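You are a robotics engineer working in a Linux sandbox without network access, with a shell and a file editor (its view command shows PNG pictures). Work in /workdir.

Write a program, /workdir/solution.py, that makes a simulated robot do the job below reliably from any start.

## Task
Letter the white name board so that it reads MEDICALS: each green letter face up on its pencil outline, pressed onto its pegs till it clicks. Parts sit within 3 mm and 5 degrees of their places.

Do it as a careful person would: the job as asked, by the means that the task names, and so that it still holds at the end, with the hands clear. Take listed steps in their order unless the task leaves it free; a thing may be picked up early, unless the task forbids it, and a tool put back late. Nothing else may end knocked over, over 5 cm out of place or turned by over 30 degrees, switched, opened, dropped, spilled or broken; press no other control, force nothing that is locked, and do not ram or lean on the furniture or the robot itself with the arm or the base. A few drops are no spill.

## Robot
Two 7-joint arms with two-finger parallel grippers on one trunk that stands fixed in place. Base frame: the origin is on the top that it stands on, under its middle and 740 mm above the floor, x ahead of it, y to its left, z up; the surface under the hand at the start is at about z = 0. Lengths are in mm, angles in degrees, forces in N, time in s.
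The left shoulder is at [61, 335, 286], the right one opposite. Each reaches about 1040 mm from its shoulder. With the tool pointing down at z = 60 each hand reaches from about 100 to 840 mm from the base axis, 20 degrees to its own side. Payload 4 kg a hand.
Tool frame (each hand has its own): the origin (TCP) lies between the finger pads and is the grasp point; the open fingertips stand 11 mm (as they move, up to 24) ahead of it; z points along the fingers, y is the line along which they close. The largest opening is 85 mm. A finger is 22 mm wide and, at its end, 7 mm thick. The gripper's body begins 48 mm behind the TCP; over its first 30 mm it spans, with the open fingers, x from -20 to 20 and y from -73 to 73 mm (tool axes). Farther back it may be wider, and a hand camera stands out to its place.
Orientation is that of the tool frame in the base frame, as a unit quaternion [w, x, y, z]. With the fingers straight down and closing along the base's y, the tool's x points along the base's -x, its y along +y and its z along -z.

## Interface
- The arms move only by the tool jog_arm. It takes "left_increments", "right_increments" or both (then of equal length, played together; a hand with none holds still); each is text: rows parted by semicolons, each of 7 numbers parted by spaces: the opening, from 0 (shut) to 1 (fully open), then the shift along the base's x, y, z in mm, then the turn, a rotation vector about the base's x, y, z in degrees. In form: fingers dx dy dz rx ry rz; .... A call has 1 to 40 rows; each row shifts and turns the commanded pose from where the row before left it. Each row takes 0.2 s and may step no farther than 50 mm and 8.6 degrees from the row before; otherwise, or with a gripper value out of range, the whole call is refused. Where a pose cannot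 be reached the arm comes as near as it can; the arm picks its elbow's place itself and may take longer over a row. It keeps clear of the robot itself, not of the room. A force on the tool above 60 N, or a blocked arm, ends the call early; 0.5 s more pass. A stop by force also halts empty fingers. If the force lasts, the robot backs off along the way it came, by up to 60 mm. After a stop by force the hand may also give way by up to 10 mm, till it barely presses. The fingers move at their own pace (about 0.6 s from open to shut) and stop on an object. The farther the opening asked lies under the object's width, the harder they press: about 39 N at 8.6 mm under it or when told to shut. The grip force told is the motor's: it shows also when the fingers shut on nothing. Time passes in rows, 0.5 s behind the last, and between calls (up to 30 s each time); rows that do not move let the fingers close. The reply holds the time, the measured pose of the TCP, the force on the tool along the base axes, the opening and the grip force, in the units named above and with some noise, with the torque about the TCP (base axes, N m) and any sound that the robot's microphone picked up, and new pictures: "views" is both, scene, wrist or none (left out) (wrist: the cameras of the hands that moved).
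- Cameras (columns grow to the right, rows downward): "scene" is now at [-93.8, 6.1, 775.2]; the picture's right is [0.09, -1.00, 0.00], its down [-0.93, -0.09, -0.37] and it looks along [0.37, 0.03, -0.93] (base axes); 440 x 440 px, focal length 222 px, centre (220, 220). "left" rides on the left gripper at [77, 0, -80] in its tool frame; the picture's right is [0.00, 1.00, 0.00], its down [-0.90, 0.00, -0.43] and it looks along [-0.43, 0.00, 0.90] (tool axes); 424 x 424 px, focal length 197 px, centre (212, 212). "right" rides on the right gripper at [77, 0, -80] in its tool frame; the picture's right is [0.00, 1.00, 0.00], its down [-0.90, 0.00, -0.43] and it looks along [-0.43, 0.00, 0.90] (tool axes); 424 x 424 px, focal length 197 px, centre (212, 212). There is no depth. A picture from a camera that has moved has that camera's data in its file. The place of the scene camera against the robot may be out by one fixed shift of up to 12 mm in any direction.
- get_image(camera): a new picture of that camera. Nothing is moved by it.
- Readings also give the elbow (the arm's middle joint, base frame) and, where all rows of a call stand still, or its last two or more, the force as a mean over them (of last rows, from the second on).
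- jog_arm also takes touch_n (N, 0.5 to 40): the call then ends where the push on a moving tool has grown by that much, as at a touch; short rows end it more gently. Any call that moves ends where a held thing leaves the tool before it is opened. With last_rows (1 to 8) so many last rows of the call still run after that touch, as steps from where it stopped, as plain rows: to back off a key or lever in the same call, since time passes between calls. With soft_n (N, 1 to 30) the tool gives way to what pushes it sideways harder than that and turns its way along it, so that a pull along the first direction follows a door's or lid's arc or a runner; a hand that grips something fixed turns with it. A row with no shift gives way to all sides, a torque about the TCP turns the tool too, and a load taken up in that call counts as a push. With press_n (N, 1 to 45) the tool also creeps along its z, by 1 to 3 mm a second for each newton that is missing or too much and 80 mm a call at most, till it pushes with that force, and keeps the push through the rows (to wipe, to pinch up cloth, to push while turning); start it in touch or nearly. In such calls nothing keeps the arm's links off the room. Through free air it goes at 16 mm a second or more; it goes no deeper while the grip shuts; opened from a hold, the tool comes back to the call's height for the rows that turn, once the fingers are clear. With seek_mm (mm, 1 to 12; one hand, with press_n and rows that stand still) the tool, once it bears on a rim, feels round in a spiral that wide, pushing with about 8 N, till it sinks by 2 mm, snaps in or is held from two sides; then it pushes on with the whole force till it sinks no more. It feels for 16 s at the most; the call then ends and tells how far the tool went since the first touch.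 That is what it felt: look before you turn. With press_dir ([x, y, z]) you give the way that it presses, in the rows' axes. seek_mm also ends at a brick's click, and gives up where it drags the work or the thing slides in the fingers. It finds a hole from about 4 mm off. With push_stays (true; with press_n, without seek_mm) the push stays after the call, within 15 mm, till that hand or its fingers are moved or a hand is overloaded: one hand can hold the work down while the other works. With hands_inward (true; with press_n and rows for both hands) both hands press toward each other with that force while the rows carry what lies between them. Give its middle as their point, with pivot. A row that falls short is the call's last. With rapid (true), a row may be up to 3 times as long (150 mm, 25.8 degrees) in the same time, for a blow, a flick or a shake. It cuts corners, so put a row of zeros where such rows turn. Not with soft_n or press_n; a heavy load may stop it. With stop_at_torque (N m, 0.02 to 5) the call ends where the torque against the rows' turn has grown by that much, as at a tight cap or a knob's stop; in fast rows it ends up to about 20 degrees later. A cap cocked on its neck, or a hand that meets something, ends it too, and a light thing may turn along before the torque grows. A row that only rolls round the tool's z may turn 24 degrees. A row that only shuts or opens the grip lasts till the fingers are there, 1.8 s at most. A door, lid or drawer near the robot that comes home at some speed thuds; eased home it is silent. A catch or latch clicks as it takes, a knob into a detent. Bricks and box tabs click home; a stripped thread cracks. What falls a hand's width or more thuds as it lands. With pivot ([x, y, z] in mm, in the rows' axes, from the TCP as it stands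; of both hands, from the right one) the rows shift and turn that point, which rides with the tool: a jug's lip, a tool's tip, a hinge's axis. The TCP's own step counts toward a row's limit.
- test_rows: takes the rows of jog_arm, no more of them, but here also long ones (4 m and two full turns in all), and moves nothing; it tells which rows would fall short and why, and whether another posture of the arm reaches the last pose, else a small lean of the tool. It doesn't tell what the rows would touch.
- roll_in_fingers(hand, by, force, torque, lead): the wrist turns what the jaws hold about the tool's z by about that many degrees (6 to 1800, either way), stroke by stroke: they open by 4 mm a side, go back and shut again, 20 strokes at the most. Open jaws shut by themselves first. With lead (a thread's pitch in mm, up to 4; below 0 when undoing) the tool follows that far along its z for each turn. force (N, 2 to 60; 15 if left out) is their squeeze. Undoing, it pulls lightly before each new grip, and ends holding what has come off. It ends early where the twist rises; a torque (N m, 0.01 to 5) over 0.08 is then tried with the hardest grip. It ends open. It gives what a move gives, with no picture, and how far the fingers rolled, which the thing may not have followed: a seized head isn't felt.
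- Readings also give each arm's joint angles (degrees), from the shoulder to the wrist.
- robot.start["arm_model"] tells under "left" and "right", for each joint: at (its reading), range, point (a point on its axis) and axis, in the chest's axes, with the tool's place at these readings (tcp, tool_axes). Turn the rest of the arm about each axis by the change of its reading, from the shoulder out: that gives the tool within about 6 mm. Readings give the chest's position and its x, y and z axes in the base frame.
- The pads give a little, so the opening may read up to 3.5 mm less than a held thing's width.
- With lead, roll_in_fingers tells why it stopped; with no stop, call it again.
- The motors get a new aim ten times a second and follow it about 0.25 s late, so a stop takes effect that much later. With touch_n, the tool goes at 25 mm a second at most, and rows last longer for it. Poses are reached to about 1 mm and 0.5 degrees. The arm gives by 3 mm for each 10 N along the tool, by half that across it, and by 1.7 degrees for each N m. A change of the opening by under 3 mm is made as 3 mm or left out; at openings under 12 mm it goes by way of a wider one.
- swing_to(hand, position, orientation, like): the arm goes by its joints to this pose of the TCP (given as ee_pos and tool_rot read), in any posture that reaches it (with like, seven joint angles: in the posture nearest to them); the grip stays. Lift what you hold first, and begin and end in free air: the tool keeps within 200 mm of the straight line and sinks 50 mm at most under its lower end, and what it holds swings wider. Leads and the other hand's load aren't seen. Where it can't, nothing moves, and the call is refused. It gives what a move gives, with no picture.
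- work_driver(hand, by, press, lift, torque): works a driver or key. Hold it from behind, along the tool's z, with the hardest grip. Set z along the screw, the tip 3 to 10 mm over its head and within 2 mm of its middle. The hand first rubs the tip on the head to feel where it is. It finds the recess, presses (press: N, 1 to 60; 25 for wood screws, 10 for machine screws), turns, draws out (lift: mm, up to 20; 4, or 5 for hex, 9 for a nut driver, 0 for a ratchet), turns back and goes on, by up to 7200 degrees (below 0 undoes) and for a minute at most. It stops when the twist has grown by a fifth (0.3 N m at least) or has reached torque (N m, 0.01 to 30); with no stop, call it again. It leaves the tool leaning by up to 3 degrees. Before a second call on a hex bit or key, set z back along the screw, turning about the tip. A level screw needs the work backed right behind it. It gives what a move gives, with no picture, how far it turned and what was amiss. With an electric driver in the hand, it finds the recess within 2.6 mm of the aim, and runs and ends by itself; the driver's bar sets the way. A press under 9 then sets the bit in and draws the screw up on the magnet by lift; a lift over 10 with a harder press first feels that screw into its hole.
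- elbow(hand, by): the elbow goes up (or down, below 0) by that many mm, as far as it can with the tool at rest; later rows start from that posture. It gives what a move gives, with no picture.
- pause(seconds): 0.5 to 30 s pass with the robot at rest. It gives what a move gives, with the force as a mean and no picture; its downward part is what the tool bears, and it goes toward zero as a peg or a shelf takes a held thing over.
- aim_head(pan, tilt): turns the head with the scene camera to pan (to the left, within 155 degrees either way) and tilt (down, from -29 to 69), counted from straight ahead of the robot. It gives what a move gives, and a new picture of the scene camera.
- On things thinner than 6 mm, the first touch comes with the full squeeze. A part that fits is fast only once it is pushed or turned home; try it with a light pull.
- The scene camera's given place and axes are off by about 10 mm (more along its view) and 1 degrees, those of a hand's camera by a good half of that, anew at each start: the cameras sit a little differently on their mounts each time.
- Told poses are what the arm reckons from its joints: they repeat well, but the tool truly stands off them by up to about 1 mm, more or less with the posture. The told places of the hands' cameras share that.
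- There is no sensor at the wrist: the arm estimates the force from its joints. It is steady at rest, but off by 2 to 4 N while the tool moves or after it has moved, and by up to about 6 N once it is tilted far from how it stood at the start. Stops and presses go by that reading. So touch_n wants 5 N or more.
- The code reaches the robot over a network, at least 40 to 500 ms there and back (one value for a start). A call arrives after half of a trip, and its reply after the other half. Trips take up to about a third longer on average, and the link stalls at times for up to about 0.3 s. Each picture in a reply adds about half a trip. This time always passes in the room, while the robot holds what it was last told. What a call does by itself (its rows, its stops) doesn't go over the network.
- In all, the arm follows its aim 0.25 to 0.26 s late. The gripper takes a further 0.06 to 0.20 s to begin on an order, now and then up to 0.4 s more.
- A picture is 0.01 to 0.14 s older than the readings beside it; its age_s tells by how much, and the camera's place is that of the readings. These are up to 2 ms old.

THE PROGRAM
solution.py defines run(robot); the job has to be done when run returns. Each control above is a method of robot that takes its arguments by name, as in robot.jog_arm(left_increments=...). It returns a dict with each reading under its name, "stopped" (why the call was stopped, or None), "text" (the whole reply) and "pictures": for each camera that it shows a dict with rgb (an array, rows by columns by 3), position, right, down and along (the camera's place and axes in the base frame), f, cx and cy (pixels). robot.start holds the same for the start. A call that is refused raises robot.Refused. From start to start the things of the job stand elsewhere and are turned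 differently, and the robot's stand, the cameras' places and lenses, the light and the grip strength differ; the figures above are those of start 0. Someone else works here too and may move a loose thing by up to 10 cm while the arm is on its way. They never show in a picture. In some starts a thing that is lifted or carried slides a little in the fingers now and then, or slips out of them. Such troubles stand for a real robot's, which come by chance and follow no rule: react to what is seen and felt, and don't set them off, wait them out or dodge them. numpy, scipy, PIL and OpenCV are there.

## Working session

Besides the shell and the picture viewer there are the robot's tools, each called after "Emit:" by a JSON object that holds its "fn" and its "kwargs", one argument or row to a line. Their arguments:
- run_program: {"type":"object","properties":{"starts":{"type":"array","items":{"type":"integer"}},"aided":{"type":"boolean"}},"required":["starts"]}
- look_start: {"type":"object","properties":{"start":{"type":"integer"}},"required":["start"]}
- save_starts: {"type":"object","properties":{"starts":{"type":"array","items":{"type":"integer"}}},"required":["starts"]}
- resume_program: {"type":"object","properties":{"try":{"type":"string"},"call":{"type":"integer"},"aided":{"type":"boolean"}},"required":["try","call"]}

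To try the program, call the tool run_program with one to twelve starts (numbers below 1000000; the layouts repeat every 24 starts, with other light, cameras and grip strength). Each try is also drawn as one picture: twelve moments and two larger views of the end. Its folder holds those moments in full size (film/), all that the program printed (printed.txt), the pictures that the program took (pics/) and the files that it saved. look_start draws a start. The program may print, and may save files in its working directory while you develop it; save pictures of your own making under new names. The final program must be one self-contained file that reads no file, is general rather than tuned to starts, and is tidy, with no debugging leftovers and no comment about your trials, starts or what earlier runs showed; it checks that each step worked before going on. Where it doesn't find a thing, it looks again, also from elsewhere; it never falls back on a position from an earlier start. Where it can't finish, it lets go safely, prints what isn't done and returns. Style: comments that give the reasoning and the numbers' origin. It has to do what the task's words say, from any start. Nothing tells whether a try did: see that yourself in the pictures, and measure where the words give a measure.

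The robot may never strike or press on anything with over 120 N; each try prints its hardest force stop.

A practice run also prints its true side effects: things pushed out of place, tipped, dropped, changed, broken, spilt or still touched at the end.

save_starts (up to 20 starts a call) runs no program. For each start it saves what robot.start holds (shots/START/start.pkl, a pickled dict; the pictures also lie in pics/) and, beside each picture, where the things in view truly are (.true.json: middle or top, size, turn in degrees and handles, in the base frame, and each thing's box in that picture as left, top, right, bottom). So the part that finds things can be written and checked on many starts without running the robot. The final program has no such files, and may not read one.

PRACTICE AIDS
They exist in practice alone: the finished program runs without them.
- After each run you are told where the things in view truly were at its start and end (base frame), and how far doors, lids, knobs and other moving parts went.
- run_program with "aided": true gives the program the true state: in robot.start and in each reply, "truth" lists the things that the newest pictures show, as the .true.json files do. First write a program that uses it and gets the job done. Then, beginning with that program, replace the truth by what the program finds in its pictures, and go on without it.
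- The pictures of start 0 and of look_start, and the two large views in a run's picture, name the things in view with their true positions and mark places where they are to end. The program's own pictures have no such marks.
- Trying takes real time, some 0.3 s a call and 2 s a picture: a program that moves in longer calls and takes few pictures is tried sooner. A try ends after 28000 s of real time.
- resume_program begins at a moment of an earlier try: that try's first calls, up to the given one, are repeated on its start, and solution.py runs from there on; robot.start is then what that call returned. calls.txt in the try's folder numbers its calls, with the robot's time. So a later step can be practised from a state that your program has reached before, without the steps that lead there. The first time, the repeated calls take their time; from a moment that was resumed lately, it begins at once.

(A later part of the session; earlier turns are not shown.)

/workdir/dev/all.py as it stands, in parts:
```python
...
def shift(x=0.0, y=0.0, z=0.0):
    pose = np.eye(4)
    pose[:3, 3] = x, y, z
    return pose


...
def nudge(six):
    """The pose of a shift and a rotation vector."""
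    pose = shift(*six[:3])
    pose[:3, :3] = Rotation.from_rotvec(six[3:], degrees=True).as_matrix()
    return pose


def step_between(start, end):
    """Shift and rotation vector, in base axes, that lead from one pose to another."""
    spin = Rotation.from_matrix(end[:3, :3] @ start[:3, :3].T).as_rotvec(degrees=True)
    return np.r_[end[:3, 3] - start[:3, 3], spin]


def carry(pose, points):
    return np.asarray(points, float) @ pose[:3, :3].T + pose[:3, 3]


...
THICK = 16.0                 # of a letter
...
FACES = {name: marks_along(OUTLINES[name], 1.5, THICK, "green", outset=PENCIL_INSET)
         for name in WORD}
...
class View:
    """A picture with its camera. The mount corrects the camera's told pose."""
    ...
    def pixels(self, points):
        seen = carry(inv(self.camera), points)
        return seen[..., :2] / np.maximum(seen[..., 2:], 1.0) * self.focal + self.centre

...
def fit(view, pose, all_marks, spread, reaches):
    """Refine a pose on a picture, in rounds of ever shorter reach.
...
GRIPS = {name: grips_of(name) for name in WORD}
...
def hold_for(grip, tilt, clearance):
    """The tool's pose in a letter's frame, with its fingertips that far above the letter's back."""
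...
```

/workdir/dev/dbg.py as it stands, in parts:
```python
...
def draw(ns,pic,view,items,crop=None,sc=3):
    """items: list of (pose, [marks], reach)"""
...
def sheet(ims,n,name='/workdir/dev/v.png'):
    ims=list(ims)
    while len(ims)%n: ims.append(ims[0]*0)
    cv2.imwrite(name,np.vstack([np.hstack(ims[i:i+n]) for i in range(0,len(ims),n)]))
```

```bash
cd /workdir; cat dev/src/f_job.py; cat dev/debug.py dev/x1.py dev/load.py dev/dbg.py dev/t7.py
```

```text
# ---------------------------------------------------------------- the job

class Job:
    def __init__(self, robot):
        self.robot = robot
        self.room = Room()
        self.arms = [Arm(robot, hand, self.room) for hand in ("left", "right")]
        self.working = None      # the arm in use; the other one is parked
        self.holding = None      # the plan by which it holds a letter
        self.board = None
        self.writing = []
        self.loose = {}          # poses of the letters that have been read and are still to place
        self.placed = set()
        self.leads = []          # places that may be worth a look
        self.surveys = 0
        self.failures = Counter()

    @property
    def missing(self):
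        return [name for name in WORD if name not in self.placed]

    # ------------------------------------------------------------ looking

    def survey(self):
        """Take the arms out of the way; find the board and all green patches from the head."""
        if self.surveys == 0:
            for camera, picture in self.robot.start["pictures"].items():
                self.room.note(View(picture), None, camera != "scene")
        for arm in self.arms:
            arm.park()
        pan, tilt = self.robot.start["head pan, tilt"]
        # Later surveys turn the head as well, in case something lies outside the first picture.
        views = [View(self.robot.aim_head(pan=pan + aside, tilt=tilt)["pictures"]["scene"])
                 for aside in ((0,) if self.surveys == 0 else (-30, 30, 0))]
        self.surveys += 1
        for view in reversed(views):
            if self.board is None:
                self.board = guess_board(view, (450, 100), 650)
        if self.board is None:
            raise Trouble("the board isn't in sight")
        points = grid(np.arange(0, 1200, 4.0), np.arange(-900, 1100, 4.0), 10)
        self.leads = []
        for view in reversed(views):
            self.room.note(view, self.board, False)
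            for point in green_patches(view, points, 4.0, self.board):
                if all(norm(point - lead) > 40 for lead in self.leads):
                    self.leads.append(point)
        if self.surveys > 2:
            # What the head can't see may lie behind an arm or a tall thing: go over the table.
            self.leads += list(grid(np.arange(150, 1000, 170.0), np.arange(-680, 900, 170.0), 10)
                               .reshape(-1, 3))
        self.leads = [lead for lead in self.leads if self.room.gap("edge", lead) > 0]

    def aim(self, arms, point, distance, aside=0):
        """Have one of these arms look at a point from a distance; returns the picture.

        The camera is turned by about aside from where it is with the wrist in mid range.
        """
        options = []
        for arm, turned, tilt in itertools.product(arms, range(-150, 151, 30), (0, -15, 12, 50, 65)):
            pose = pointing(bearing(point - arm.shoulder) + turned, tilt)
            pose[:3, 3] = point - pose[:3, :3] @ (EYE + distance * SIGHT)
            # Straight down, glare whitens the letters: hence no tilts near the camera's own 25.
            cost = (arm.strain(pose) + abs(turned - aside) / 60 + abs(tilt) / 50
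                    + self.change_cost(arm))
            if np.isfinite(cost):
                options.append((cost, arm, pose))
        if not options:
            raise Trouble("no hand camera gets there")
        _, arm, pose = min(options, key=lambda option: option[0])
        if len(arms) > 1:
            self.engage(arm)
        arm.travel(pose)
        if arm.width < FULL_OPENING - 5:
            arm.fingers(FULL_OPENING)
        return arm.look()

    def change_cost(self, arm):
        return 0 if arm is self.working else 0.6 if arm.calibrated else 1.0

    def engage(self, arm):
        """Make this arm the working one, with its camera calibrated."""
        for other in self.arms:
            if other is not arm:
                other.park()
        self.working = arm
        if arm.calibrated:
            return
        views, poses = [], []
        # Headings well apart show the camera's offset, places well apart its turn.
        for x, distance, aside in ((0, 320, 0), (-110, 220, 70), (110, 220, -70)):
            views.append(self.aim([arm], carry(self.board, (x, 0, 0)), distance, aside))
            poses.append(self.see_board(views[-1]))
            if poses[-1] is None:
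                self.board = None
                raise Trouble("the hand camera doesn't find the board")
        mount, board, worst = calibrate(views, poses, self.board_marks())
        log("calibrated", arm.hand, step_between(np.eye(4), mount), step_between(np.eye(4), board), worst)
        if worst > 0.8:
            raise Trouble("the views of the board disagree")
        arm.mount, arm.calibrated, self.board = mount, True, board
        if not self.writing:
            self.writing = [learn_writing(views, [fit_board(view, board, self.board_marks(), False)
                                                  for view in views])]
        for view in views:
            self.note(view)

    def board_marks(self):
        return [BAND] + self.writing + [PENCIL[name] for name in self.missing]

    def see_board(self, view):
        """The board's pose in this picture, or None. It lies loose, so it is followed all along."""
        pose = fit_board(view, self.board, self.board_marks(), False)
        if pose is None:
            pose = fit_board(view, self.board, self.board_marks(), True)
        if pose is None:
            guess = guess_board(view, self.board[:2, 3], 130)
            pose = None if guess is None else fit_board(view, guess, self.board_marks(), True)
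        log("board", fit_board.last[1:], None if pose is None else step_between(self.board, pose))
        if pose is not None:
            self.board = level(pose, BOARD_TOP)
        return pose

    def note(self, view):
        """Take in what a hand camera's picture shows; returns the loose letters read in it."""
        self.room.note(view, self.board, True)
        letters = read_letters(view, self.board, self.missing, self.loose)
        log("read", {name: (pose[:3, 3].round(1).tolist(), round(lean(pose))) for name, pose in letters.items()})
        self.loose.update(letters)
        for pose in letters.values():
            self.leads = [lead for lead in self.leads if norm(lead[:2] - pose[:2, 3]) > 40]
        return letters

    def search(self):
        """Look at the likeliest place for a letter that hasn't been read yet."""
        seats = [carry(self.board @ place_of(name), (0, 0, 0)) for name in self.placed]
        self.leads = [lead for lead in self.leads if all(norm(lead - seat) > 40 for seat in seats)]
        if not self.leads:
            self.survey()
            return
        self.leads.sort(key=lambda lead: off_board(self.board, lead))
        lead = self.leads.pop(0)
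        # Each survey's looks come from another side than those of the one before.
        self.note(self.aim(self.arms, lead, 250, (0, 60, -60, 120, -120)[(self.surveys - 1) % 5]))

    # ------------------------------------------------------------ planning

    def obstacles(self, name):
        """Points on the edges of the board and of all other known letters."""
        poses = {other: pose for other, pose in self.loose.items() if other != name}
        poses.update({other: self.board @ place_of(other) for other in self.placed})
        return np.concatenate([carry(self.board, RIM)]
                              + [carry(pose, FACES[other].points) for other, pose in poses.items()])

    def pick_cost(self, arm, grip, tool, obstacles):
        """The cost of closing the fingers at this tool pose."""
        x, y, z = carry(inv(tool), obstacles).T
        # An open finger, 22 mm wide and 7 mm thick, with 3 mm to spare all round.
        beside = np.abs(np.abs(y) - (grip.width + SLACK + 7) / 2) < 6.5
        blocked = (beside & (np.abs(x) < 14) & (z < tip_ahead(grip.width) + 1)).any()
        return arm.strain(tool) + 20 * blocked

    def direct_plans(self, name, pose):
        """The ways to take a letter from a pose straight to its place."""
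        obstacles = self.obstacles(name)
        for arm, grip, tilt, seat in itertools.product(self.arms, GRIPS[name], TILTS, seats_of(name)):
            if np.isfinite(grip.pressing) and abs(tilt) <= STEEPEST_PRESS:
                hold = hold_for(grip, tilt, self.clearance(pose))
                cost = (grip.pressing + abs(tilt) / 10 + arm.strain(self.board @ seat @ hold)
                        + self.failures[name, arm.hand, grip])
                if np.isfinite(cost):
                    cost += self.pick_cost(arm, grip, pose @ hold, obstacles) + self.change_cost(arm)
                    yield Plan(cost, arm, name, grip, hold, seat)

    def clearance(self, pose):
        """How far the fingertips stay above a letter's back: on the board they clear the pegs."""
        return 3.0 if pose[2, 3] < 8 else PEG_HIGH + 1.5

    def relay_plans(self, name, pose):
        """The ways to pick a letter up in order to set it down elsewhere on the table."""
        obstacles = self.obstacles(name)
        if lean(pose) > 60:
            holds = [(ROLL_GRIP, ROLL_HOLD, 0)]
            # If the fingers or the camera have no room for the roll, the lying I is moved first.
            upright = inv(pose) @ shift(*carry(pose, (0, 0, THICK / 2))[:2]) @ turn("z", bearing(pose[:, 2]))
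            holds += [(grip, upright @ hold_for(grip, tilt, 3.0), 6 + abs(tilt) / 20)
                      for grip in GRIPS[name][:2] for tilt in TILTS]
        else:
            holds = [(grip, hold_for(grip, tilt, self.clearance(pose)),
                      4 + abs(tilt) / 20 + 0.5 * np.isinf(grip.pressing))
                     for grip in GRIPS[name] for tilt in TILTS]
        for arm, (grip, hold, cost) in itertools.product(self.arms, holds):
            cost += (self.pick_cost(arm, grip, pose @ hold, obstacles) + self.change_cost(arm)
                     + self.failures[name, arm.hand, grip])
            yield Plan(cost, arm, name, grip, hold, None)

    def best_plan(self, name):
        pose = self.loose[name]
        plans = list(self.direct_plans(name, pose)) if lean(pose) < 60 else []
        if not any(plan.cost < 4 for plan in plans):
            plans += self.relay_plans(name, pose)
        return min(plans, key=lambda plan: plan.cost)

    def best_spot(self, plan, resting, shunned):
        """A free place on the table for the held letter, from which its next move is easy.

        Resting is the letter's pose, as it is to lie, at the base frame's origin.
        """
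        arm = plan.arm
        taken = np.concatenate([self.obstacles(plan.name), np.reshape(self.leads + shunned, (-1, 3))])
        spots = grid(np.arange(150, 800, 25.0), np.arange(-600, 800, 25.0), 0).reshape(-1, 3)
        free = np.minimum(self.room.gap("low", spots),
                          norm(spots[:, None, :2] - taken[::3, :2], axis=-1).min(1))
        out = norm((spots - arm.shoulder)[:, :2], axis=1)
        # A letter with the open fingers round it takes up 45 mm to each side.
        costs = (ramp(free, 85, 60) + 9 * (free < 50) + 50 * (off_board(self.board, spots) < 40)
                 + ramp(np.abs(out - 520), 80, 200) + norm(spots - arm.pose[:3, 3], axis=1) / 500)
        if lean(resting) > 60:
            onward = [(other, ROLL_HOLD, 0.6 * (other is not arm)) for other in self.arms]
        else:
            onward = [(other, hold, grip.pressing + abs(tilt) / 10 + 0.6 * (other is not arm)
                       + other.strain(self.board @ seat @ hold))
                      for other, grip, tilt, seat in itertools.product(
                          self.arms, GRIPS[plan.name][:4], (0, 10, 20, -10, -20), seats_of(plan.name))
                      for hold in [hold_for(grip, tilt, 3.0)]]
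            onward = sorted(onward, key=lambda option: option[2])[:4]
        options = []
        for k, heading in itertools.product(np.argsort(costs)[:80:2], range(0, 360, 20)):
            pose = shift(*spots[k]) @ turn("z", heading) @ resting
            cost = costs[k] + arm.strain(pose @ plan.hold)
            if np.isfinite(cost):
                then = min(other.strain(pose @ hold) + extra for other, hold, extra in onward)
                options.append((cost + min(then, 20), pose))
        if not options:
            raise Trouble("there is no spot to set a letter down")
        return min(options, key=lambda option: option[0])[1]

    # ------------------------------------------------------------ handling

    def fetch(self, plan):
        """Pick a letter up. Tells whether it did; if the letter lies elsewhere, it is to plan anew."""
        arm, name = plan.arm, plan.name
        planned = self.loose[name]
        arm.travel(shift(z=72) @ planned @ plan.hold)
        arm.fingers(plan.grip.width + SLACK)
        view = arm.look()
        pose = self.note(view).get(name)
        if pose is None and lean(planned) < 60:
            pose = fit_lying(view, name, planned)
        if pose is None:
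            del self.loose[name]
            self.leads.append(planned[:3, 3])
            self.failures[name, arm.hand, plan.grip] += 0.5
            self.note(self.aim([arm], planned[:3, 3], 280))
            return False
        if name in "IS" and pose[:3, 1] @ planned[:3, 1] < 0 and lean(pose) < 60:
            pose = pose @ turn("z", 180)
        self.loose[name] = pose
        moved = step_between(planned, pose)
        log("hover", name, moved)
        tool = pose @ plan.hold
        if (norm(moved[:3]) > 12 or norm(moved[3:]) > 12
                or self.pick_cost(arm, plan.grip, tool, self.obstacles(name)) > plan.cost + 3):
            return False
        if norm(moved[:3]) > 3 or norm(moved[3:]) > 3:
            arm.reach(shift(z=60) @ tool)
        del self.loose[name]
        self.leads.append(pose[:3, 3])
        self.failures[name, arm.hand, plan.grip] += 2
        arm.reach(tool, pace=5, touch_n=8)
        arm.fingers(0)
        self.holding = plan
        log("grip", name, arm.width, plan.grip.width)
        if abs(arm.width - plan.grip.width + 0.5) > (3 if plan.seat is not None else 8):
            arm.fingers(arm.width + SLACK if arm.width > 10 else plan.grip.width + SLACK)
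            self.holding = None
            raise Trouble(f"the fingers didn't close on the {name}")
        arm.rise()
        self.check_grip()
        self.leads.pop()
        self.failures[name, arm.hand, plan.grip] -= 2
        return True

    def check_grip(self):
        plan = self.holding
        if plan.arm.width < 0.5 * plan.grip.width:
            raise Trouble(f"the {plan.name} slipped out of the fingers")

    def in_hand(self, view, held):
        """The held letter's pose in the tool's frame; it may have slid since it was last seen."""
        arm, name = self.holding.arm, self.holding.name
        expected = arm.pose @ held
        pose = fit_letter(view, name, expected, (2, 2, 1.5, 1, 1, 2, 0.3))
        log("hand", name, fit_letter.last[1:], step_between(held, inv(arm.pose) @ fit_letter.last.pose))
        if pose is None:
            raise Trouble(f"the {name} can't be made out in the fingers")
        return inv(arm.pose) @ pose

    def set_down(self, resting):
        """Put the held letter on a free spot of the table."""
        plan, shunned = self.holding, []
        arm = plan.arm
        for _ in range(4):
            spot = self.best_spot(plan, resting, shunned)
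            log("spot", spot[:3, 3], bearing(spot[:, 1]) - 90)
            tool = spot @ plan.hold
            arm.travel(shift(z=72) @ tool)
            self.check_grip()
            if not arm.go(shift(z=8) @ tool, pace=5, touch_n=8):
                arm.go(shift(z=-3) @ tool, pace=1, touch_n=5)
            self.check_grip()
            log("down", step_between(tool, arm.pose))
            if arm.pose[2, 3] < tool[2, 3] + 7:
                arm.fingers(arm.width + SLACK)
                self.holding = None
                arm.rise()
                self.loose[plan.name] = spot
                return
            shunned += [spot[:3, 3]] * 3
        raise Trouble(f"no spot took the {plan.name}")

    def line_up(self, held, height):
        """Bring the held letter's back to a height over its place; returns its pose in the hand.

        Letter and board are measured in the same picture, so the arm's own errors drop out.
        """
        plan = self.holding
        arm = plan.arm
        for _ in range(6):
            self.check_grip()
            view = arm.look()
            board = self.see_board(view)
            if board is None:
                raise Trouble("the board isn't where it was")
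            held = self.in_hand(view, held)
            goal = board @ plan.seat @ shift(z=height)
            miss = step_between(arm.pose @ held, goal)
            log("miss", plan.name, miss)
            if norm(miss[:2]) < 0.4 and abs(miss[5]) < 0.7 and abs(miss[2]) < 1.5:
                break
            if norm(miss[:2]) > 6:
                arm.go(shift(z=max(-miss[2], 25)) @ goal @ inv(held))
            arm.go(goal @ inv(held), pace=5, touch_n=8)
        return held, height - miss[2]

    def seat(self):
        plan = self.holding
        arm = plan.arm
        arm.travel(shift(z=54) @ self.board @ plan.seat @ plan.hold)
        held, height = self.line_up(inv(plan.hold), PEG_HIGH + 3)
        home = shift(z=-height) @ arm.pose
        experiment(self, arm, plan, held, home)

    def step(self):
        """Do the next thing that needs doing."""
        if self.board is None:
            self.survey()
            return
        plans = [plan for plan in map(self.best_plan, self.loose) if np.isfinite(plan.cost)]
        plan = min(plans, key=lambda plan: plan.cost, default=None)
        unread = len(self.missing) > len(self.loose)
        if plan is None or (unread and self.leads and plan.cost > 4):
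            self.search()
        elif not plan.arm.calibrated:
            self.engage(plan.arm)
        else:
            log("PLAN", plan.name, plan.arm.hand, round(plan.cost, 2), plan.grip, plan.seat is not None)
            self.engage(plan.arm)
            lying = self.loose[plan.name]
            if not self.fetch(plan):
                return
            if plan.seat is not None:
                self.seat()
            elif lean(lying) > 60 and plan.hold is not ROLL_HOLD:
                self.set_down(shift(-THICK / 2, 0, 6.5) @ turn("y", 90))
            else:
                self.set_down(np.eye(4))


# ================= development only =================
import pickle, traceback
np.set_printoptions(precision=2, suppress=True, linewidth=200)
class Rec:
    def __init__(s, robot):
        s._r = robot; s.start = robot.start; s.Refused = robot.Refused; s.calls = [('start', {}, robot.start)]; s.t = 0; s.truth = {}
    def __getattr__(s, name):
        def call(**kw):
            try:
                r = getattr(s._r, name)(**kw)
            except s._r.Refused as e:
                print('   REFUSED', name, e, kw.get('position')); s.calls.append((name, kw, str(e))); raise
            s.calls.append((name, kw, r)); s.t = r.get('t', s.t)
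            odd = {k: v for k, v in r.items() if not k.startswith(('left', 'right', 'chest', 'head', 'pictures', 'text', 'taken', 'truth')) and k != 't' and v}
            if odd: print('   #%d' % (len(s.calls) - 1), name, odd)
            if name == 'swing_to':
                q = np.array(r[kw['hand'] + '_joint angles'])
                if np.abs(q - kw['like']).max() > 10: print('   POSTURE', q, np.array(kw['like']))
            for t in r.get('truth') or []: s.truth[t['name']] = t
            return r
        return call
REC = None
def log(*a):
    if REC is not None: print('[%d t%.0f]' % (len(REC.calls) - 1, REC.t), *[np.array(x) if isinstance(x, tuple) and x and isinstance(x[0], (float, np.floating)) and not hasattr(x, '_fields') else x for x in a])
def recorded(main):
    def run(robot):
        global REC
        REC = Rec(robot)
        try:
            main(REC)
        except Exception:
            print(traceback.format_exc())
        finally:
            pickle.dump(REC.calls, open('calls.pkl', 'wb'))
    return run
def show(arm, home, tag):
    h = arm.hand; r = arm.reply
    print('    ', tag, step_between(home, arm.pose), r.get(h + '_mean force', r[h + '_contact_force']), r[h + '_moment'], arm.width, r['t'])
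def experiment(job, arm, plan, held, home):
    arm.go(shift(z=-2) @ home, pace=1, touch_n=6); show(arm, home, 'touch')
    for k in range(14):
        arm.jog([[0, 0, -1, 0, 0, 0], np.zeros(6), np.zeros(6)]); show(arm, home, 'push')
        if arm.reply[arm.hand + '_contact_force'][2] > 36 or 'click' in arm.reply['text']: break
    print(arm.reply['text'])
    view = arm.look(); board = job.see_board(view); held = job.in_hand(view, held)
    print('SEATED?', step_between(board @ plan.seat, arm.pose @ held))
    arm.fingers(arm.width + 6); job.holding = None
    arm.rise(); job.placed.add(plan.name)
    view = arm.look(); board = job.see_board(view)
    fit_letter(view, plan.name, board @ plan.seat, ASKEW); f = fit_letter.last
    print('AFTER', plan.name, step_between(np.eye(4), inv(board @ plan.seat) @ f.pose), f[1:], REC.truth.get('letter ' + plan.name.lower()))
def main(robot):
    job = Job(robot)
    for _ in range(30):
        if not job.missing: break
        job.step()
run = recorded(main)
import glob,pickle,time,sys,json
sys.path.insert(0,'/workdir/dev')
_src=''.join(open(f).read() for f in sorted(glob.glob('/workdir/dev/src/*.py')))
open('/workdir/dev/all.py','w').write(_src)
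exec(compile(_src,'/workdir/dev/all.py','exec'))
from dbg import *
np.set_printoptions(precision=2,suppress=True,linewidth=170)
def shot(s):
    p=pickle.load(open(f'/workdir/shots/{s}/start.pkl','rb')); T={}
    for c in ('scene','left','right'):
        d=json.load(open(f'/workdir/shots/{s}/pics/000_{c}.true.json'))
        for t in (d['things'] if isinstance(d,dict) else d): T[t['name']]=t
    return p,T
import cv2,numpy as np
def draw(ns,pic,view,items,crop=None,sc=3):
    """items: list of (pose, [marks], reach)"""
    im=cv2.resize(pic['rgb'][:,:,::-1],None,fx=sc,fy=sc,interpolation=cv2.INTER_CUBIC)
    im=(255*(im/255.)**.7).astype('u1')
    for pose,ms,reach in items:
        for m in ms:
            for u in view.pixels(ns['carry'](pose,m.points)):
                if np.all(np.abs(u)<2000): cv2.circle(im,tuple(((u+.5)*sc*8-4).astype(int)),8,(255,0,0),-1,cv2.LINE_AA,3)
            t=ns['trace'](view,pose,m,reach)
            e=ns['misses'](view,pose,[t])
            for u,r in zip(t.pixels,e):
                cv2.circle(im,tuple(((u+.5)*sc*8-4).astype(int)),8,(0,255,255) if abs(r)<.8 else (0,0,255),-1,cv2.LINE_AA,3)
    if crop: im=im[crop[1]*sc:crop[3]*sc,crop[0]*sc:crop[2]*sc]
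    return im
def sheet(ims,n,name='/workdir/dev/v.png'):
    ims=list(ims)
    while len(ims)%n: ims.append(ims[0]*0)
    cv2.imwrite(name,np.vstack([np.hstack(ims[i:i+n]) for i in range(0,len(ims),n)]))
exec(open('dev/load.py').read())
C=pickle.load(open(sys.argv[1]+'/calls.pkl','rb'))
keys=set()
for n,kw,r in C:
    if isinstance(r,dict): keys|=set(r)
print(keys)
import re
print(set(re.sub(r'[-\d.]+','',l)[:70] for n,kw,r in C if isinstance(r,dict) for l in r.get('text','').split('\n')))
cmd=None
for i,(n,kw,r) in enumerate(C):
    if not isinstance(r,dict) or 'right_ee_pos' not in r: continue
    p=np.array(r['right_ee_pos'])
    if n=='swing_to' and kw['hand']=='right': cmd=np.array(kw['position']); print(i,'swing',p-cmd,r['right_joint angles'])
    elif n=='jog_arm' and 'right_increments' in kw:
        rows=np.array([[float(x) for x in s.split()] for s in kw['right_increments'].split(';')]); d=rows[:,1:].sum(0); cmd=cmd+d[:3]
        print(i,len(rows),'d',d,'err',p-cmd,r['right_joint angles'],r['right_contact_force'],bool(r['stopped']))
```

```bash
cd /workdir; cat runs/007_start0/printed.txt | cut -c1-230; ls runs/007_start0
```

```text
[5 t20] board [  0.9    0.88 329.88] [-6.02  2.26  4.44 -0.35  0.54  0.83]
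[7 t25] board [  0.68   0.89 257.94] [-7.1   0.31  5.35 -0.65 -0.01 -0.05]
[9 t31] board [  0.74   0.88 263.08] [11.04 -7.68  5.2   0.4   0.45  0.05]
[9 t31] calibrated right [-2.16  6.42  6.81  0.51  0.36  0.1 ] [206.01 -38.18  18.     0.     0.   -83.14] 0.22586643958918348
[9 t31] read {'M': ([402.5, -131.6, 0.0], 0), 'I': ([355.8, -5.3, 6.5], 90)}
[9 t31] read {}
[9 t31] read {}
[11 t36] read {'C': ([356.8, -274.5, 0.0], 0), 'A': ([452.6, -247.6, 0.0], 0), 'M': ([401.6, -132.6, 0.0], 0)}
[11 t36] PLAN M right 0.71 Grip(x=0, y=0, heading=270, width=52, pressing=0) True
   #13 jog_arm {"right joints allow a turn about the tool's z of": [260.0, -210.0]}
[14 t40] read {'M': ([402.0, -132.2, 0.0], 0), 'I': ([356.2, -7.5, 6.5], 90)}
[14 t40] hover M [0.43 0.33 0.   0.   0.   0.28]
   #15 jog_arm {"right joints allow a turn about the tool's z of": [260.0, -210.0]}
   #16 jog_arm {"right joints allow a turn about the tool's z of": [260.0, -210.0]}
[16 t46] grip M 52.1 52
   #17 jog_arm {"right joints allow a turn about the tool's z of": [260.0, -210.0]}
[19 t53] board [  0.43   0.84 249.5 ] [ 0.76 -0.77 -0.24  0.02  0.12  0.02]
[19 t53] hand M [  0.9    0.88 158.93] [ 0.38 -0.73 -0.04 -0.21 -0.37 -0.65]
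[19 t53] miss M [  0.77   0.24 -43.43  -0.12   0.46  -0.53]
   #20 jog_arm {"right joints allow a turn about the tool's z of": [170.0, -120.0]}
[21 t56] board [  0.26   0.91 118.28] [-0.26 -0.07  0.06 -0.01  0.07 -0.02]
[21 t56] hand M [  0.88   0.85 152.81] [0.33 0.03 0.41 0.03 0.58 0.13]
[21 t56] miss M [ 0.39  0.01 -0.64 -0.03 -0.61  0.03]
   #22 jog_arm {'stopped': "stopped in row 14 (right hand): the force on the tool changed by as much as was asked; the commanded pose now lies on the row's line, as far along as the tool got", "right joints allow a turn about the 
     touch [-0.4   0.2   0.64  0.    0.    0.  ] [-3.0, -2.2, 2.4] [0.35, -0.39, 0.12] 52.1 59.4
   #23 jog_arm {"right joints allow a turn about the tool's z of": [170.0, -120.0]}
     push [-0.3   0.3   0.64  0.    0.    0.  ] [-3.01, -2.69, 4.2] [0.36, -0.4, 0.15] 52.1 60.5
   #24 jog_arm {"right joints allow a turn about the tool's z of": [170.0, -120.0]}
     push [-0.3   0.3   0.64  0.    0.    0.  ] [-3.17, -3.35, 6.48] [0.33, -0.39, 0.16] 52.1 61.7
   #25 jog_arm {"right joints allow a turn about the tool's z of": [170.0, -120.0]}
     push [-0.3   0.3   0.54  0.    0.    0.  ] [-3.29, -4.04, 8.45] [0.33, -0.39, 0.17] 52.1 62.8
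   #26 jog_arm {"right joints allow a turn about the tool's z of": [170.0, -120.0]}
     push [-0.2   0.3   0.54  0.    0.    0.  ] [-3.42, -4.73, 10.54] [0.3, -0.4, 0.17] 52.1 64.0
   #27 jog_arm {"right joints allow a turn about the tool's z of": [170.0, -120.0]}
     push [-0.2   0.3   0.54  0.    0.    0.  ] [-3.54, -5.39, 12.57] [0.3, -0.38, 0.17] 52.1 65.1
   #28 jog_arm {"right joints allow a turn about the tool's z of": [170.0, -120.0]}
     push [-0.2   0.4   0.44  0.    0.    0.  ] [-3.68, -6.04, 14.75] [0.29, -0.38, 0.17] 52.1 66.3
   #29 jog_arm {"right joints allow a turn about the tool's z of": [170.0, -120.0]}
     push [-0.2   0.4   0.44  0.    0.    0.  ] [-3.77, -6.67, 16.71] [0.25, -0.37, 0.18] 52.1 67.4
   #30 jog_arm {"right joints allow a turn about the tool's z of": [170.0, -120.0]}
     push [-0.1   0.4   0.44  0.    0.    0.  ] [-3.89, -7.29, 18.62] [0.26, -0.36, 0.17] 52.1 68.6
   #31 jog_arm {"right joints allow a turn about the tool's z of": [170.0, -120.0]}
     push [-0.1   0.5   0.34  0.    0.    0.  ] [-3.98, -7.91, 20.75] [0.21, -0.34, 0.18] 52.1 69.7
   #32 jog_arm {"right joints allow a turn about the tool's z of": [170.0, -120.0]}
     push [0.   0.5  0.24 0.   0.   0.  ] [-4.07, -8.47, 22.58] [0.22, -0.33, 0.16] 52.1 70.9
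   #33 jog_arm {"right joints allow a turn about the tool's z of": [170.0, -120.0]}
     push [0.   0.5  0.24 0.   0.   0.  ] [-4.0, -8.42, 22.65] [0.21, -0.32, 0.17] 52.1 72.0
   #34 jog_arm {"right joints allow a turn about the tool's z of": [170.0, -120.0], 'heard': 'snap'}
     push [ 0.    0.4  -0.56  0.01 -0.11  0.  ] [-5.51, -9.41, 24.01] [0.18, -0.51, 0.16] 52.1 73.2
   #35 jog_arm {"right joints allow a turn about the tool's z of": [170.0, -120.0]}
     push [ 0.    0.4  -0.56  0.01 -0.11  0.  ] [-5.56, -10.02, 26.43] [0.16, -0.51, 0.16] 52.1 74.3
   #36 jog_arm {"right joints allow a turn about the tool's z of": [170.0, -120.0]}
     push [ 0.    0.5  -0.56  0.01 -0.11  0.  ] [-5.68, -10.61, 28.37] [0.16, -0.5, 0.15] 52.1 75.5
t: 75.5
left_ee_pos: [420.1, 329.8, 470.1]
left_tool_rot: [-0.001, 1.0, -0.002, -0.001]
left_contact_force: [-0.6, 0.2, 0.3]
left_mean force: [-0.58, 0.22, 0.3]
left_moment: [-0.23, -0.09, 0.06]
left_grip_width: 85.2
left_finger_force: 0.2
left_joint angles: [1.8, 7.5, 2.4, 68.4, -0.3, 104.2, 0.7]
left_elbow: [115.0, 333.9, 702.9]
right_ee_pos: [166.9, 127.7, 41.6]
right_tool_rot: [-0.003, -0.055, 0.998, -0.001]
right_contact_force: [-5.7, -10.7, 28.4]
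right_mean force: [-5.68, -10.61, 28.37]
right_moment: [0.16, -0.5, 0.15]
right_grip_width: 52.1
right_finger_force: 38.9
right_joint angles: [77.2, 41.6, 1.1, 100.9, -1.7, 37.7, 111.3]
right_elbow: [126.9, -58.8, 600.0]
right joints allow a turn about the tool's z of: [170.0, -120.0]
chest position: [-0.1, -0.1, 285.8]
chest axes: [[1.0, 0.0, 0.0002], [0.0, 1.0, 0.0001], [-0.0002, -0.0001, 1.0]]
head pan, tilt: [5.3, 68.3]
[37 t76] board [ 0.2   0.88 94.18] [ 0.33  0.32 -0.12  0.03  0.11 -0.02]
[37 t76] hand M [  0.89   0.86 155.45] [-0.59 -0.13 -0.22 -0.03 -0.06 -0.05]
SEATED? [-0.1   0.11 -0.3   0.04  0.39  0.04]
   #38 jog_arm {"right joints allow a turn about the tool's z of": [170.0, -120.0]}
   #39 jog_arm {"right joints allow a turn about the tool's z of": [190.0, -120.0]}
   #40 jog_arm {"right joints allow a turn about the tool's z of": [200.0, -120.0]}
[41 t81] board [  0.46   0.94 214.01] [-0.19 -0.01  0.1   0.03  0.1   0.09]
AFTER M [ 0.12  0.06 -0.73 -0.35 -0.51  0.01] (np.float64(0.9357798165137615), np.float64(0.9212672495960984), np.float64(165.56954395517062)) {'name': 'letter m', 'centre': [167.0, 128.0, 26.0], 'size': [52.0, 54.0, 16.0], 'yaw':
[41 t81] PLAN C right 1.03 Grip(x=2.5, y=0, heading=180, width=54, pressing=0) True
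   #43 jog_arm {"right joints allow a turn about the tool's z of": [120.0, -360.0]}
[44 t95] read {'C': ([356.6, -275.6, 0.0], 0)}
[44 t95] hover C [-0.16 -1.18  0.    0.    0.    0.22]
   #45 jog_arm {"right joints allow a turn about the tool's z of": [120.0, -360.0]}
   #46 jog_arm {"right joints allow a turn about the tool's z of": [120.0, -360.0]}
[46 t101] grip C 53.5 54
   #47 jog_arm {"right joints allow a turn about the tool's z of": [120.0, -360.0]}
[49 t112] board [  0.6    0.92 307.99] [-1.33  0.99  0.22 -0.   -0.06 -0.02]
[49 t112] hand C [ 0.92  0.96 40.9 ] [ 0.19 -0.53 -0.44 -0.26  0.35  0.22]
[49 t112] miss C [ -0.43   1.37 -44.49  -0.29   0.08   0.49]
   #50 jog_arm {"right joints allow a turn about the tool's z of": [270.0, -220.0]}
[51 t114] board [  0.5    0.87 257.56] [-0.11 -0.06 -0.06 -0.01  0.03 -0.01]
[51 t114] hand C [ 0.93  0.97 41.45] [-0.5   0.15  0.74 -0.17  0.21  0.05]
[51 t114] miss C [-0.71 -0.6   0.4  -0.54  0.3  -0.04]
   #52 jog_arm {"right joints allow a turn about the tool's z of": [260.0, -220.0]}
[53 t115] board [  0.5    0.87 255.11] [-0.02 -0.03  0.16 -0.01  0.04  0.03]
[53 t115] hand C [ 0.95  0.97 41.46] [ 0.22 -0.34 -0.16 -0.06 -0.11 -0.05]
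[53 t115] miss C [-0.47  0.19 -0.23  0.08 -0.07 -0.06]
   #54 jog_arm {"right joints allow a turn about the tool's z of": [260.0, -220.0]}
[55 t116] board [  0.5    0.88 255.56] [ 0.19  0.02  0.21 -0.03  0.06 -0.01]
[55 t116] hand C [ 0.93  0.98 41.52] [-0.34  0.28  0.15 -0.02 -0.05 -0.02]
[55 t116] miss C [ 0.6   0.42 -0.11  0.11 -0.02 -0.09]
   #56 jog_arm {"right joints allow a turn about the tool's z of": [260.0, -220.0]}
[57 t118] board [  0.49   0.86 250.55] [-0.1   0.16  0.22 -0.02  0.05 -0.  ]
[57 t118] hand C [ 0.95  0.98 41.52] [ 0.23 -0.15 -0.17 -0.02  0.06  0.  ]
[57 t118] miss C [-0.33 -0.54  0.12  0.06 -0.01 -0.08]
   #58 jog_arm {"right joints allow a turn about the tool's z of": [270.0, -220.0]}
[59 t119] board [  0.5    0.86 254.07] [ 0.02 -0.16  0.23 -0.04  0.05  0.01]
[59 t119] hand C [ 0.96  0.97 41.46] [-0.04  0.12  0.02 -0.   -0.05  0.08]
[59 t119] miss C [-0.42  0.33  0.06  0.1  -0.01  0.  ]
   #60 jog_arm {"right joints allow a turn about the tool's z of": [270.0, -220.0]}
   #61 jog_arm {'stopped': "stopped in row 12 (right hand): the force on the tool changed by as much as was asked; the commanded pose now lies on the row's line, as far along as the tool got", "right joints allow a turn about the 
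     touch [0.3  1.1  1.54 0.   0.   0.  ] [-2.7, 0.8, 3.7] [-0.15, -0.46, 0.07] 53.5 122.8
   #62 jog_arm {"right joints allow a turn about the tool's z of": [270.0, -220.0]}
     push [0.4  1.2  1.44 0.   0.   0.  ] [-2.92, 0.46, 5.7] [-0.13, -0.48, 0.05] 53.5 123.9
   #63 jog_arm {"right joints allow a turn about the tool's z of": [270.0, -220.0]}
     push [ 0.5   1.2   1.34  0.09 -0.08 -0.  ] [-3.2, -0.05, 8.43] [-0.12, -0.48, 0.04] 53.5 125.1
   #64 jog_arm {"right joints allow a turn about the tool's z of": [270.0, -220.0]}
     push [ 0.3   1.1   1.14  0.26 -0.23 -0.  ] [-1.69, -0.74, 11.46] [-0.09, -0.54, 0.08] 53.5 126.2
   #65 jog_arm {"right joints allow a turn about the tool's z of": [270.0, -220.0]}
     push [ 0.3   1.1   1.14  0.26 -0.23 -0.  ] [-3.72, -0.76, 14.05] [-0.09, -0.52, 0.07] 53.5 127.4
   #66 jog_arm {"right joints allow a turn about the tool's z of": [270.0, -220.0]}
     push [ 0.4   1.1   1.04  0.26 -0.23 -0.  ] [-4.03, -1.17, 16.92] [-0.11, -0.52, 0.06] 53.5 128.5
   #67 jog_arm {"right joints allow a turn about the tool's z of": [270.0, -220.0]}
     push [ 0.4   1.2   1.04  0.26 -0.23 -0.  ] [-3.94, -1.15, 16.9] [-0.13, -0.51, 0.05] 53.5 129.7
   #68 jog_arm {"right joints allow a turn about the tool's z of": [270.0, -220.0]}
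     push [ 0.4   1.    0.84  0.26 -0.23 -0.  ] [-2.06, -1.76, 19.41] [-0.15, -0.5, 0.07] 53.5 130.8
   #69 jog_arm {"right joints allow a turn about the tool's z of": [280.0, -220.0], 'heard': 'snap'}
     push [ 0.3   0.7   0.04  0.27 -0.39  0.  ] [-2.1, -1.89, 22.19] [-0.15, -0.48, 0.05] 53.5 132.0
   #70 jog_arm {"right joints allow a turn about the tool's z of": [280.0, -220.0]}
     push [ 0.2   0.7   0.04  0.27 -0.39  0.  ] [-1.76, -1.86, 22.52] [-0.16, -0.51, 0.07] 53.5 133.2
   #71 jog_arm {"right joints allow a turn about the tool's z of": [280.0, -220.0]}
     push [ 0.2   0.7   0.04  0.27 -0.39  0.  ] [-1.87, -2.31, 25.24] [-0.18, -0.53, 0.09] 53.5 134.3
   #72 jog_arm {"right joints allow a turn about the tool's z of": [280.0, -220.0]}
     push [ 0.2   0.7   0.04  0.27 -0.39  0.  ] [-2.06, -2.71, 27.97] [-0.19, -0.51, 0.06] 53.5 135.5
   #73 jog_arm {"right joints allow a turn about the tool's z of": [280.0, -220.0]}
     push [ 0.2   0.8  -0.16  0.27 -0.39  0.  ] [-2.24, -3.02, 30.25] [-0.2, -0.47, 0.08] 53.5 136.6
   #74 jog_arm {"right joints allow a turn about the tool's z of": [280.0, -220.0]}
     push [ 0.4   0.8  -1.06  0.27 -0.39  0.  ] [-2.16, -3.28, 31.72] [-0.16, -0.46, 0.09] 53.5 137.8
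   #75 jog_arm {"right joints allow a turn about the tool's z of": [280.0, -220.0]}
     push [ 0.4   1.1  -1.96  0.26 -0.23 -0.  ] [-2.49, -3.29, 32.84] [-0.18, -0.5, 0.1] 53.5 138.9
t: 138.9
left_ee_pos: [420.1, 329.9, 470.1]
left_tool_rot: [0.0, 1.0, -0.002, -0.001]
left_contact_force: [-0.5, 0.1, 0.3]
left_mean force: [-0.56, 0.15, 0.31]
left_moment: [-0.21, -0.06, 0.07]
left_grip_width: 85.2
left_finger_force: 0.0
left_joint angles: [1.8, 7.5, 2.4, 68.4, -0.3, 104.2, 0.7]
left_elbow: [115.0, 333.9, 703.1]
right_ee_pos: [189.3, -64.7, 39.5]
right_tool_rot: [0.0, 0.661, 0.75, -0.004]
right_contact_force: [-2.5, -3.3, 33.0]
right_mean force: [-2.49, -3.29, 32.84]
right_moment: [-0.18, -0.5, 0.1]
right_grip_width: 53.5
right_finger_force: 39.2
right_joint angles: [62.6, 29.9, -1.5, 133.9, 2.4, 16.6, 31.0]
right_elbow: [160.9, -145.9, 650.8]
right joints allow a turn about the tool's z of: [280.0, -220.0]
chest position: [-0.1, -0.1, 285.8]
chest axes: [[1.0, 0.0, 0.0002], [0.0, 1.0, -0.0001], [-0.0002, 0.0001, 1.0]]
head pan, tilt: [5.3, 68.3]
[76 t139] board [  0.41   0.8  214.17] [ 0.13  0.43  0.19 -0.02  0.01 -0.03]
[76 t139] hand C [ 0.93  0.98 41.52] [-0.14 -0.01 -2.15  0.03  0.66  0.07]
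SEATED? [ 0.03  0.31 -0.03  0.79 -0.08 -0.06]
   #77 jog_arm {"right joints allow a turn about the tool's z of": [270.0, -220.0]}
   #78 jog_arm {"right joints allow a turn about the tool's z of": [270.0, -220.0]}
   #79 jog_arm {"right joints allow a turn about the tool's z of": [270.0, -220.0]}
[80 t144] board [  0.72   0.95 341.52] [-0.13 -0.42 -0.11 -0.03 -0.04  0.02]
AFTER C [ 0.37  0.17 -1.01  0.39  0.    0.02] (np.float64(1.0), np.float64(0.9764949512606342), np.float64(41.54405132652293)) {'name': 'letter c', 'centre': [189.0, -64.0, 26.0], 'size': [43.0, 54.0, 16.0], 'yaw': -83.0, 'tilt': 
[80 t144] PLAN A right 1.35 Grip(x=-9, y=0, heading=180, width=54, pressing=0) True
   #82 jog_arm {"right joints allow a turn about the tool's z of": [360.0, -110.0]}
[83 t150] read {'A': ([451.7, -248.8, 0.0], 0)}
[83 t150] hover A [-0.92 -1.18  0.    0.    0.    0.08]
   #84 jog_arm {"right joints allow a turn about the tool's z of": [360.0, -110.0]}
   #85 jog_arm {"right joints allow a turn about the tool's z of": [360.0, -110.0]}
[85 t156] grip A 54.0 54
   #86 jog_arm {"right joints allow a turn about the tool's z of": [360.0, -110.0]}
[88 t163] board [  0.42   0.87 199.82] [-0.4  -0.03  0.25 -0.    0.07 -0.  ]
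[88 t163] hand A [ 0.93  0.91 84.68] [-1.62 -1.01  1.66  0.49  0.49  0.9 ]
[88 t163] miss A [  0.     1.89 -42.11  -0.52  -0.44   0.91]
   #89 jog_arm {"right joints allow a turn about the tool's z of": [230.0, -220.0]}
[90 t166] board [  0.33   0.78 133.9 ] [ 0.15  0.19  0.19 -0.03  0.1  -0.02]
[90 t166] hand A [ 0.96  0.93 86.46] [-0.26  0.6   0.2  -0.62 -0.33 -0.57]
[90 t166] miss A [-0.41  0.97  0.07  0.34  0.58 -0.71]
   #91 jog_arm {"right joints allow a turn about the tool's z of": [230.0, -220.0]}
[92 t167] board [  0.32   0.78 131.52] [-0.31  0.14  0.15 -0.05  0.09  0.01]
[92 t167] hand A [ 0.95  0.92 85.56] [ 0.02 -0.53 -0.24 -0.1  -0.19  0.02]
[92 t167] miss A [-0.03 -0.42 -0.05 -0.05  0.33  0.06]
   #93 jog_arm {"right joints allow a turn about the tool's z of": [230.0, -220.0]}
[94 t168] board [  0.32   0.77 129.44] [-0.21 -0.01  0.14 -0.    0.07  0.01]
[94 t168] hand A [ 0.95  0.92 85.56] [ 0.02 -0.23  0.41 -0.09  0.03 -0.13]
[94 t168] miss A [ 0.06  0.5  -0.14  0.07 -0.19 -0.03]
   #95 jog_arm {"right joints allow a turn about the tool's z of": [230.0, -220.0]}
[96 t169] board [  0.33   0.75 135.26] [ 0.31 -0.05  0.35 -0.02  0.06 -0.01]
[96 t169] hand A [ 0.96  0.93 86.46] [ 0.1   0.41 -0.4   0.06 -0.04  0.04]
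[96 t169] miss A [ 0.1  -0.62  0.24 -0.01  0.32 -0.03]
   #97 jog_arm {"right joints allow a turn about the tool's z of": [230.0, -220.0]}
[98 t170] board [  0.32   0.77 130.07] [ 0.02 -0.18  0.17 -0.03  0.08  0.02]
[98 t170] hand A [ 0.94  0.91 84.65] [-0.3   0.06  0.39  0.02  0.11  0.03]
[98 t170] miss A [ 0.11  0.51  0.29 -0.02 -0.25  0.07]
   #99 jog_arm {"right joints allow a turn about the tool's z of": [230.0, -220.0]}
   #100 jog_arm {'stopped': "stopped in row 9 (right hand): the force on the tool changed by as much as was asked; the commanded pose now lies on the row's line, as far along as the tool got", "right joints allow a turn about the 
     touch [ 0.2   1.2   4.61 -0.24 -0.1   0.01] [-2.5, 1.4, -0.3] [-0.22, -0.25, 0.2] 54.0 173.8
   #101 jog_arm {"right joints allow a turn about the tool's z of": [230.0, -220.0]}
     push [ 0.3   0.8   4.51 -0.23 -0.26  0.02] [-3.01, 1.86, 2.04] [-0.33, -0.33, 0.21] 54.0 175.0
   #102 jog_arm {"right joints allow a turn about the tool's z of": [230.0, -220.0]}
     push [ 0.3   0.9   4.51 -0.3  -0.34  0.03] [-3.28, 1.33, 4.87] [-0.35, -0.36, 0.2] 54.0 176.1
   #103 jog_arm {"right joints allow a turn about the tool's z of": [230.0, -220.0]}
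     push [ 0.2   0.9   4.41 -0.38 -0.44 -0.04] [-3.61, 1.07, 7.71] [-0.38, -0.39, 0.19] 54.0 177.3
   #104 jog_arm {"right joints allow a turn about the tool's z of": [230.0, -220.0]}
     push [ 0.3   0.9   4.41 -0.38 -0.44 -0.04] [-3.71, 0.77, 10.56] [-0.4, -0.37, 0.16] 54.0 178.4
   #105 jog_arm {"right joints allow a turn about the tool's z of": [230.0, -220.0]}
     push [ 0.3   1.    4.41 -0.31 -0.35 -0.05] [-3.7, 0.47, 13.32] [-0.42, -0.35, 0.2] 54.0 179.6
   #106 jog_arm {"right joints allow a turn about the tool's z of": [230.0, -220.0]}
     push [ 0.3   1.    4.31 -0.39 -0.27  0.02] [-3.59, 0.15, 16.27] [-0.42, -0.29, 0.22] 54.0 180.7
   #107 jog_arm {"right joints allow a turn about the tool's z of": [230.0, -220.0]}
     push [ 0.4   1.1   4.21 -0.32 -0.17  0.1 ] [-3.46, -0.09, 18.85] [-0.45, -0.2, 0.25] 54.0 181.9
   #108 jog_arm {"right joints allow a turn about the tool's z of": [230.0, -220.0]}
     push [ 0.4   1.2   4.21 -0.32 -0.17  0.1 ] [-3.37, -0.08, 19.01] [-0.43, -0.18, 0.25] 54.0 183.0
   #109 jog_arm {"right joints allow a turn about the tool's z of": [230.0, -220.0]}
     push [ 0.5   1.3   4.11 -0.33 -0.01  0.09] [-3.07, -0.38, 21.58] [-0.41, -0.06, 0.28] 54.0 184.2
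   #110 jog_arm {"right joints allow a turn about the tool's z of": [220.0, -220.0]}
     push [ 0.6   1.5   3.41 -0.17  0.18  0.31] [-3.88, 0.65, 23.77] [-0.38, -0.01, 0.32] 53.5 185.3
   #111 jog_arm {"right joints allow a turn about the tool's z of": [220.0, -220.0]}
     push [ 0.7   1.7   2.51 -0.17  0.18  0.31] [-3.11, 0.82, 24.72] [-0.31, 0.07, 0.3] 54.0 186.5
   #112 jog_arm {"right joints allow a turn about the tool's z of": [220.0, -220.0]}
     push [ 0.8   1.9   1.61 -0.17  0.18  0.31] [-1.96, 1.11, 26.08] [-0.41, -0.07, 0.34] 54.0 187.7
   #113 jog_arm {"right joints allow a turn about the tool's z of": [220.0, -220.0]}
     push [ 1.    1.7   0.41 -0.11  0.4  -0.03] [-0.64, 1.18, 25.14] [-0.38, 0.11, 0.25] 54.5 188.8
   #114 jog_arm {"right joints allow a turn about the tool's z of": [220.0, -220.0]}
     push [ 0.8   1.6  -0.39 -0.11  0.4  -0.03] [-0.85, 0.56, 26.25] [-0.31, 0.09, 0.24] 54.5 190.0
t: 190.0
left_ee_pos: [420.1, 329.9, 470.1]
left_tool_rot: [0.0, 1.0, -0.002, -0.001]
left_contact_force: [-0.4, 0.2, 0.3]
left_mean force: [-0.42, 0.1, 0.27]
left_moment: [-0.22, -0.04, 0.07]
left_grip_width: 85.2
left_finger_force: 0.0
left_joint angles: [1.8, 7.5, 2.4, 68.4, -0.3, 104.2, 0.7]
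left_elbow: [115.2, 333.9, 703.0]
right_ee_pos: [194.3, -102.5, 45.3]
right_tool_rot: [0.059, 0.659, 0.747, -0.064]
right_contact_force: [-0.8, 0.6, 26.3]
right_mean force: [-0.85, 0.56, 26.25]
right_moment: [-0.31, 0.09, 0.24]
right_grip_width: 54.5
right_finger_force: 38.9
right_joint angles: [63.6, 30.4, -1.0, 131.4, 10.7, 27.5, 22.7]
right_elbow: [159.0, -141.9, 649.1]
right joints allow a turn about the tool's z of: [220.0, -220.0]
chest position: [-0.1, -0.1, 285.8]
chest axes: [[1.0, 0.0, 0.0002], [0.0, 1.0, -0.0001], [-0.0002, 0.0001, 1.0]]
head pan, tilt: [5.3, 68.3]
[115 t190] board [  0.31   0.72 128.42] [-0.1  -0.01  0.1  -0.01  0.06 -0.03]
[115 t190] hand A [ 0.96  0.93 86.46] [-1.99 -0.8  -4.72  3.74 -8.48  1.01]
SEATED? [-0.03 -0.09  5.6  -8.82  3.1  -1.62]
   #116 jog_arm {"right joints allow a turn about the tool's z of": [230.0, -220.0]}
   #117 jog_arm {"right joints allow a turn about the tool's z of": [260.0, -230.0]}
   #118 jog_arm {"right joints allow a turn about the tool's z of": [260.0, -230.0]}
[119 t195] board [  0.53   0.93 215.77] [ 0.11 -0.09  0.09 -0.    0.07  0.01]
AFTER A [ 0.81 -0.01  0.28 -5.49  6.82 -3.33] (np.float64(0.9781021897810219), np.float64(0.9600700466609491), np.float64(89.16665014256792)) {'name': 'letter a', 'centre': [196.0, -116.0, 29.0], 'size': [50.0, 54.0, 16.0], 'yaw':
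[119 t195] PLAN I right 3.28 Grip(x=0, y=0, heading=0, width=54, pressing=inf) False
   #121 jog_arm {"right joints allow a turn about the tool's z of": [230.0, -140.0]}
[122 t200] read {'I': ([354.5, -8.5, 6.5], 90)}
[122 t200] hover I [-1.72 -1.05  0.   -0.    0.    0.75]
   #123 jog_arm {"right joints allow a turn about the tool's z of": [220.0, -150.0]}
   #124 jog_arm {"right joints allow a turn about the tool's z of": [220.0, -150.0]}
[124 t206] grip I 54.0 54
   #125 jog_arm {"right joints allow a turn about the tool's z of": [230.0, -140.0]}
[125 t207] spot [500.  25.   0.] 59.99999999999997
   REFUSED swing_to it found no way there; nothing moved [490.7, 8.89192748960944, 93.7]
   REFUSED swing_to it found no way there; nothing moved [490.7, 8.89192748960944, 93.7]
Traceback (most recent call last):
  File "solution.py", line 1256, in run
    main(REC)
    ~~~~^^^^^
  File "solution.py", line 1282, in main
    job.step()
    ~~~~~~~~^^
  File "solution.py", line 1224, in step
    self.set_down(np.eye(4))
    ~~~~~~~~~~~~~^^^^^^^^^^^
  File "solution.py", line 1154, in set_down
    arm.travel(shift(z=72) @ tool)
    ~~~~~~~~~~^^^^^^^^^^^^^^^^^^^^
  File "solution.py", line 770, in travel
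    raise Trouble(f"the {self.hand} arm found no way")
<run_path>.Trouble: the right arm found no way

calls.pkl
calls.txt
film
film.png
pics
printed.txt
solution.py
```

```bash
cd /workdir; cat > dev/t8.py <<'EOF'
exec(open('dev/load.py').read())
C=pickle.load(open('runs/007_start0/calls.pkl','rb'))
mount=nudge(np.array([-2.16,6.42,6.81,0.51,0.36,0.1]))
def pose_at(i,h='right'):
    while not (isinstance(C[i][2],dict) and h+'_ee_pos' in C[i][2]): i-=1
    r=C[i][2]; p=shift(*r[h+'_ee_pos']); p[:3,:3]=Rotation.from_quat(np.roll(r[h+'_tool_rot'],-1)).as_matrix(); return p
ims=[]
for i,name,grip in ((21,'M',GRIPS['M'][3]),(59,'C',GRIPS['C'][1]),(98,'A',GRIPS['A'][1])):
    pic=C[i][2]['pictures']['right']; v=View(pic,mount)
    exp=pose_at(i)@inv(hold_for(grip,0,3.0))
    f=fit(v,exp,[FACES[name]],(2,2,1.5,1,1,2,.3),(5,3,2,2))
    print(name,step_between(np.eye(4),inv(exp)@f.pose),f[1:])
    c=v.pixels(carry(f.pose,(0,0,THICK))).astype(int)
    ims.append(draw(globals(),pic,v,[(f.pose,[FACES[name]],2)],(c[0]-60,c[1]-60,c[0]+60,c[1]+60),5))
    im=cv2.resize(pic['rgb'][c[1]-60:c[1]+60,c[0]-60:c[0]+60,::-1],None,fx=5,fy=5,interpolation=cv2.INTER_CUBIC); ims.append((255*(im/255.)**.6).astype('u1'))
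sheet(ims[0::2]+ims[1::2],3)
EOF
python3 dev/t8.py
```

```text
M [ 0.67 -0.71 -0.36 -0.2   0.28  0.53] (np.float64(0.8761467889908257), np.float64(0.8502597653652769), np.float64(152.8081256081541))
C [ 0.29 -0.47 -0.15  0.51  0.32 -0.31] (np.float64(0.9565217391304348), np.float64(0.9745190881840706), np.float64(41.45999010637943))
A [-0.8  -0.73 -5.15  0.2  10.03 -0.27] (np.float64(0.948905109489051), np.float64(0.9211862991496157), np.float64(85.55531623767895))
```

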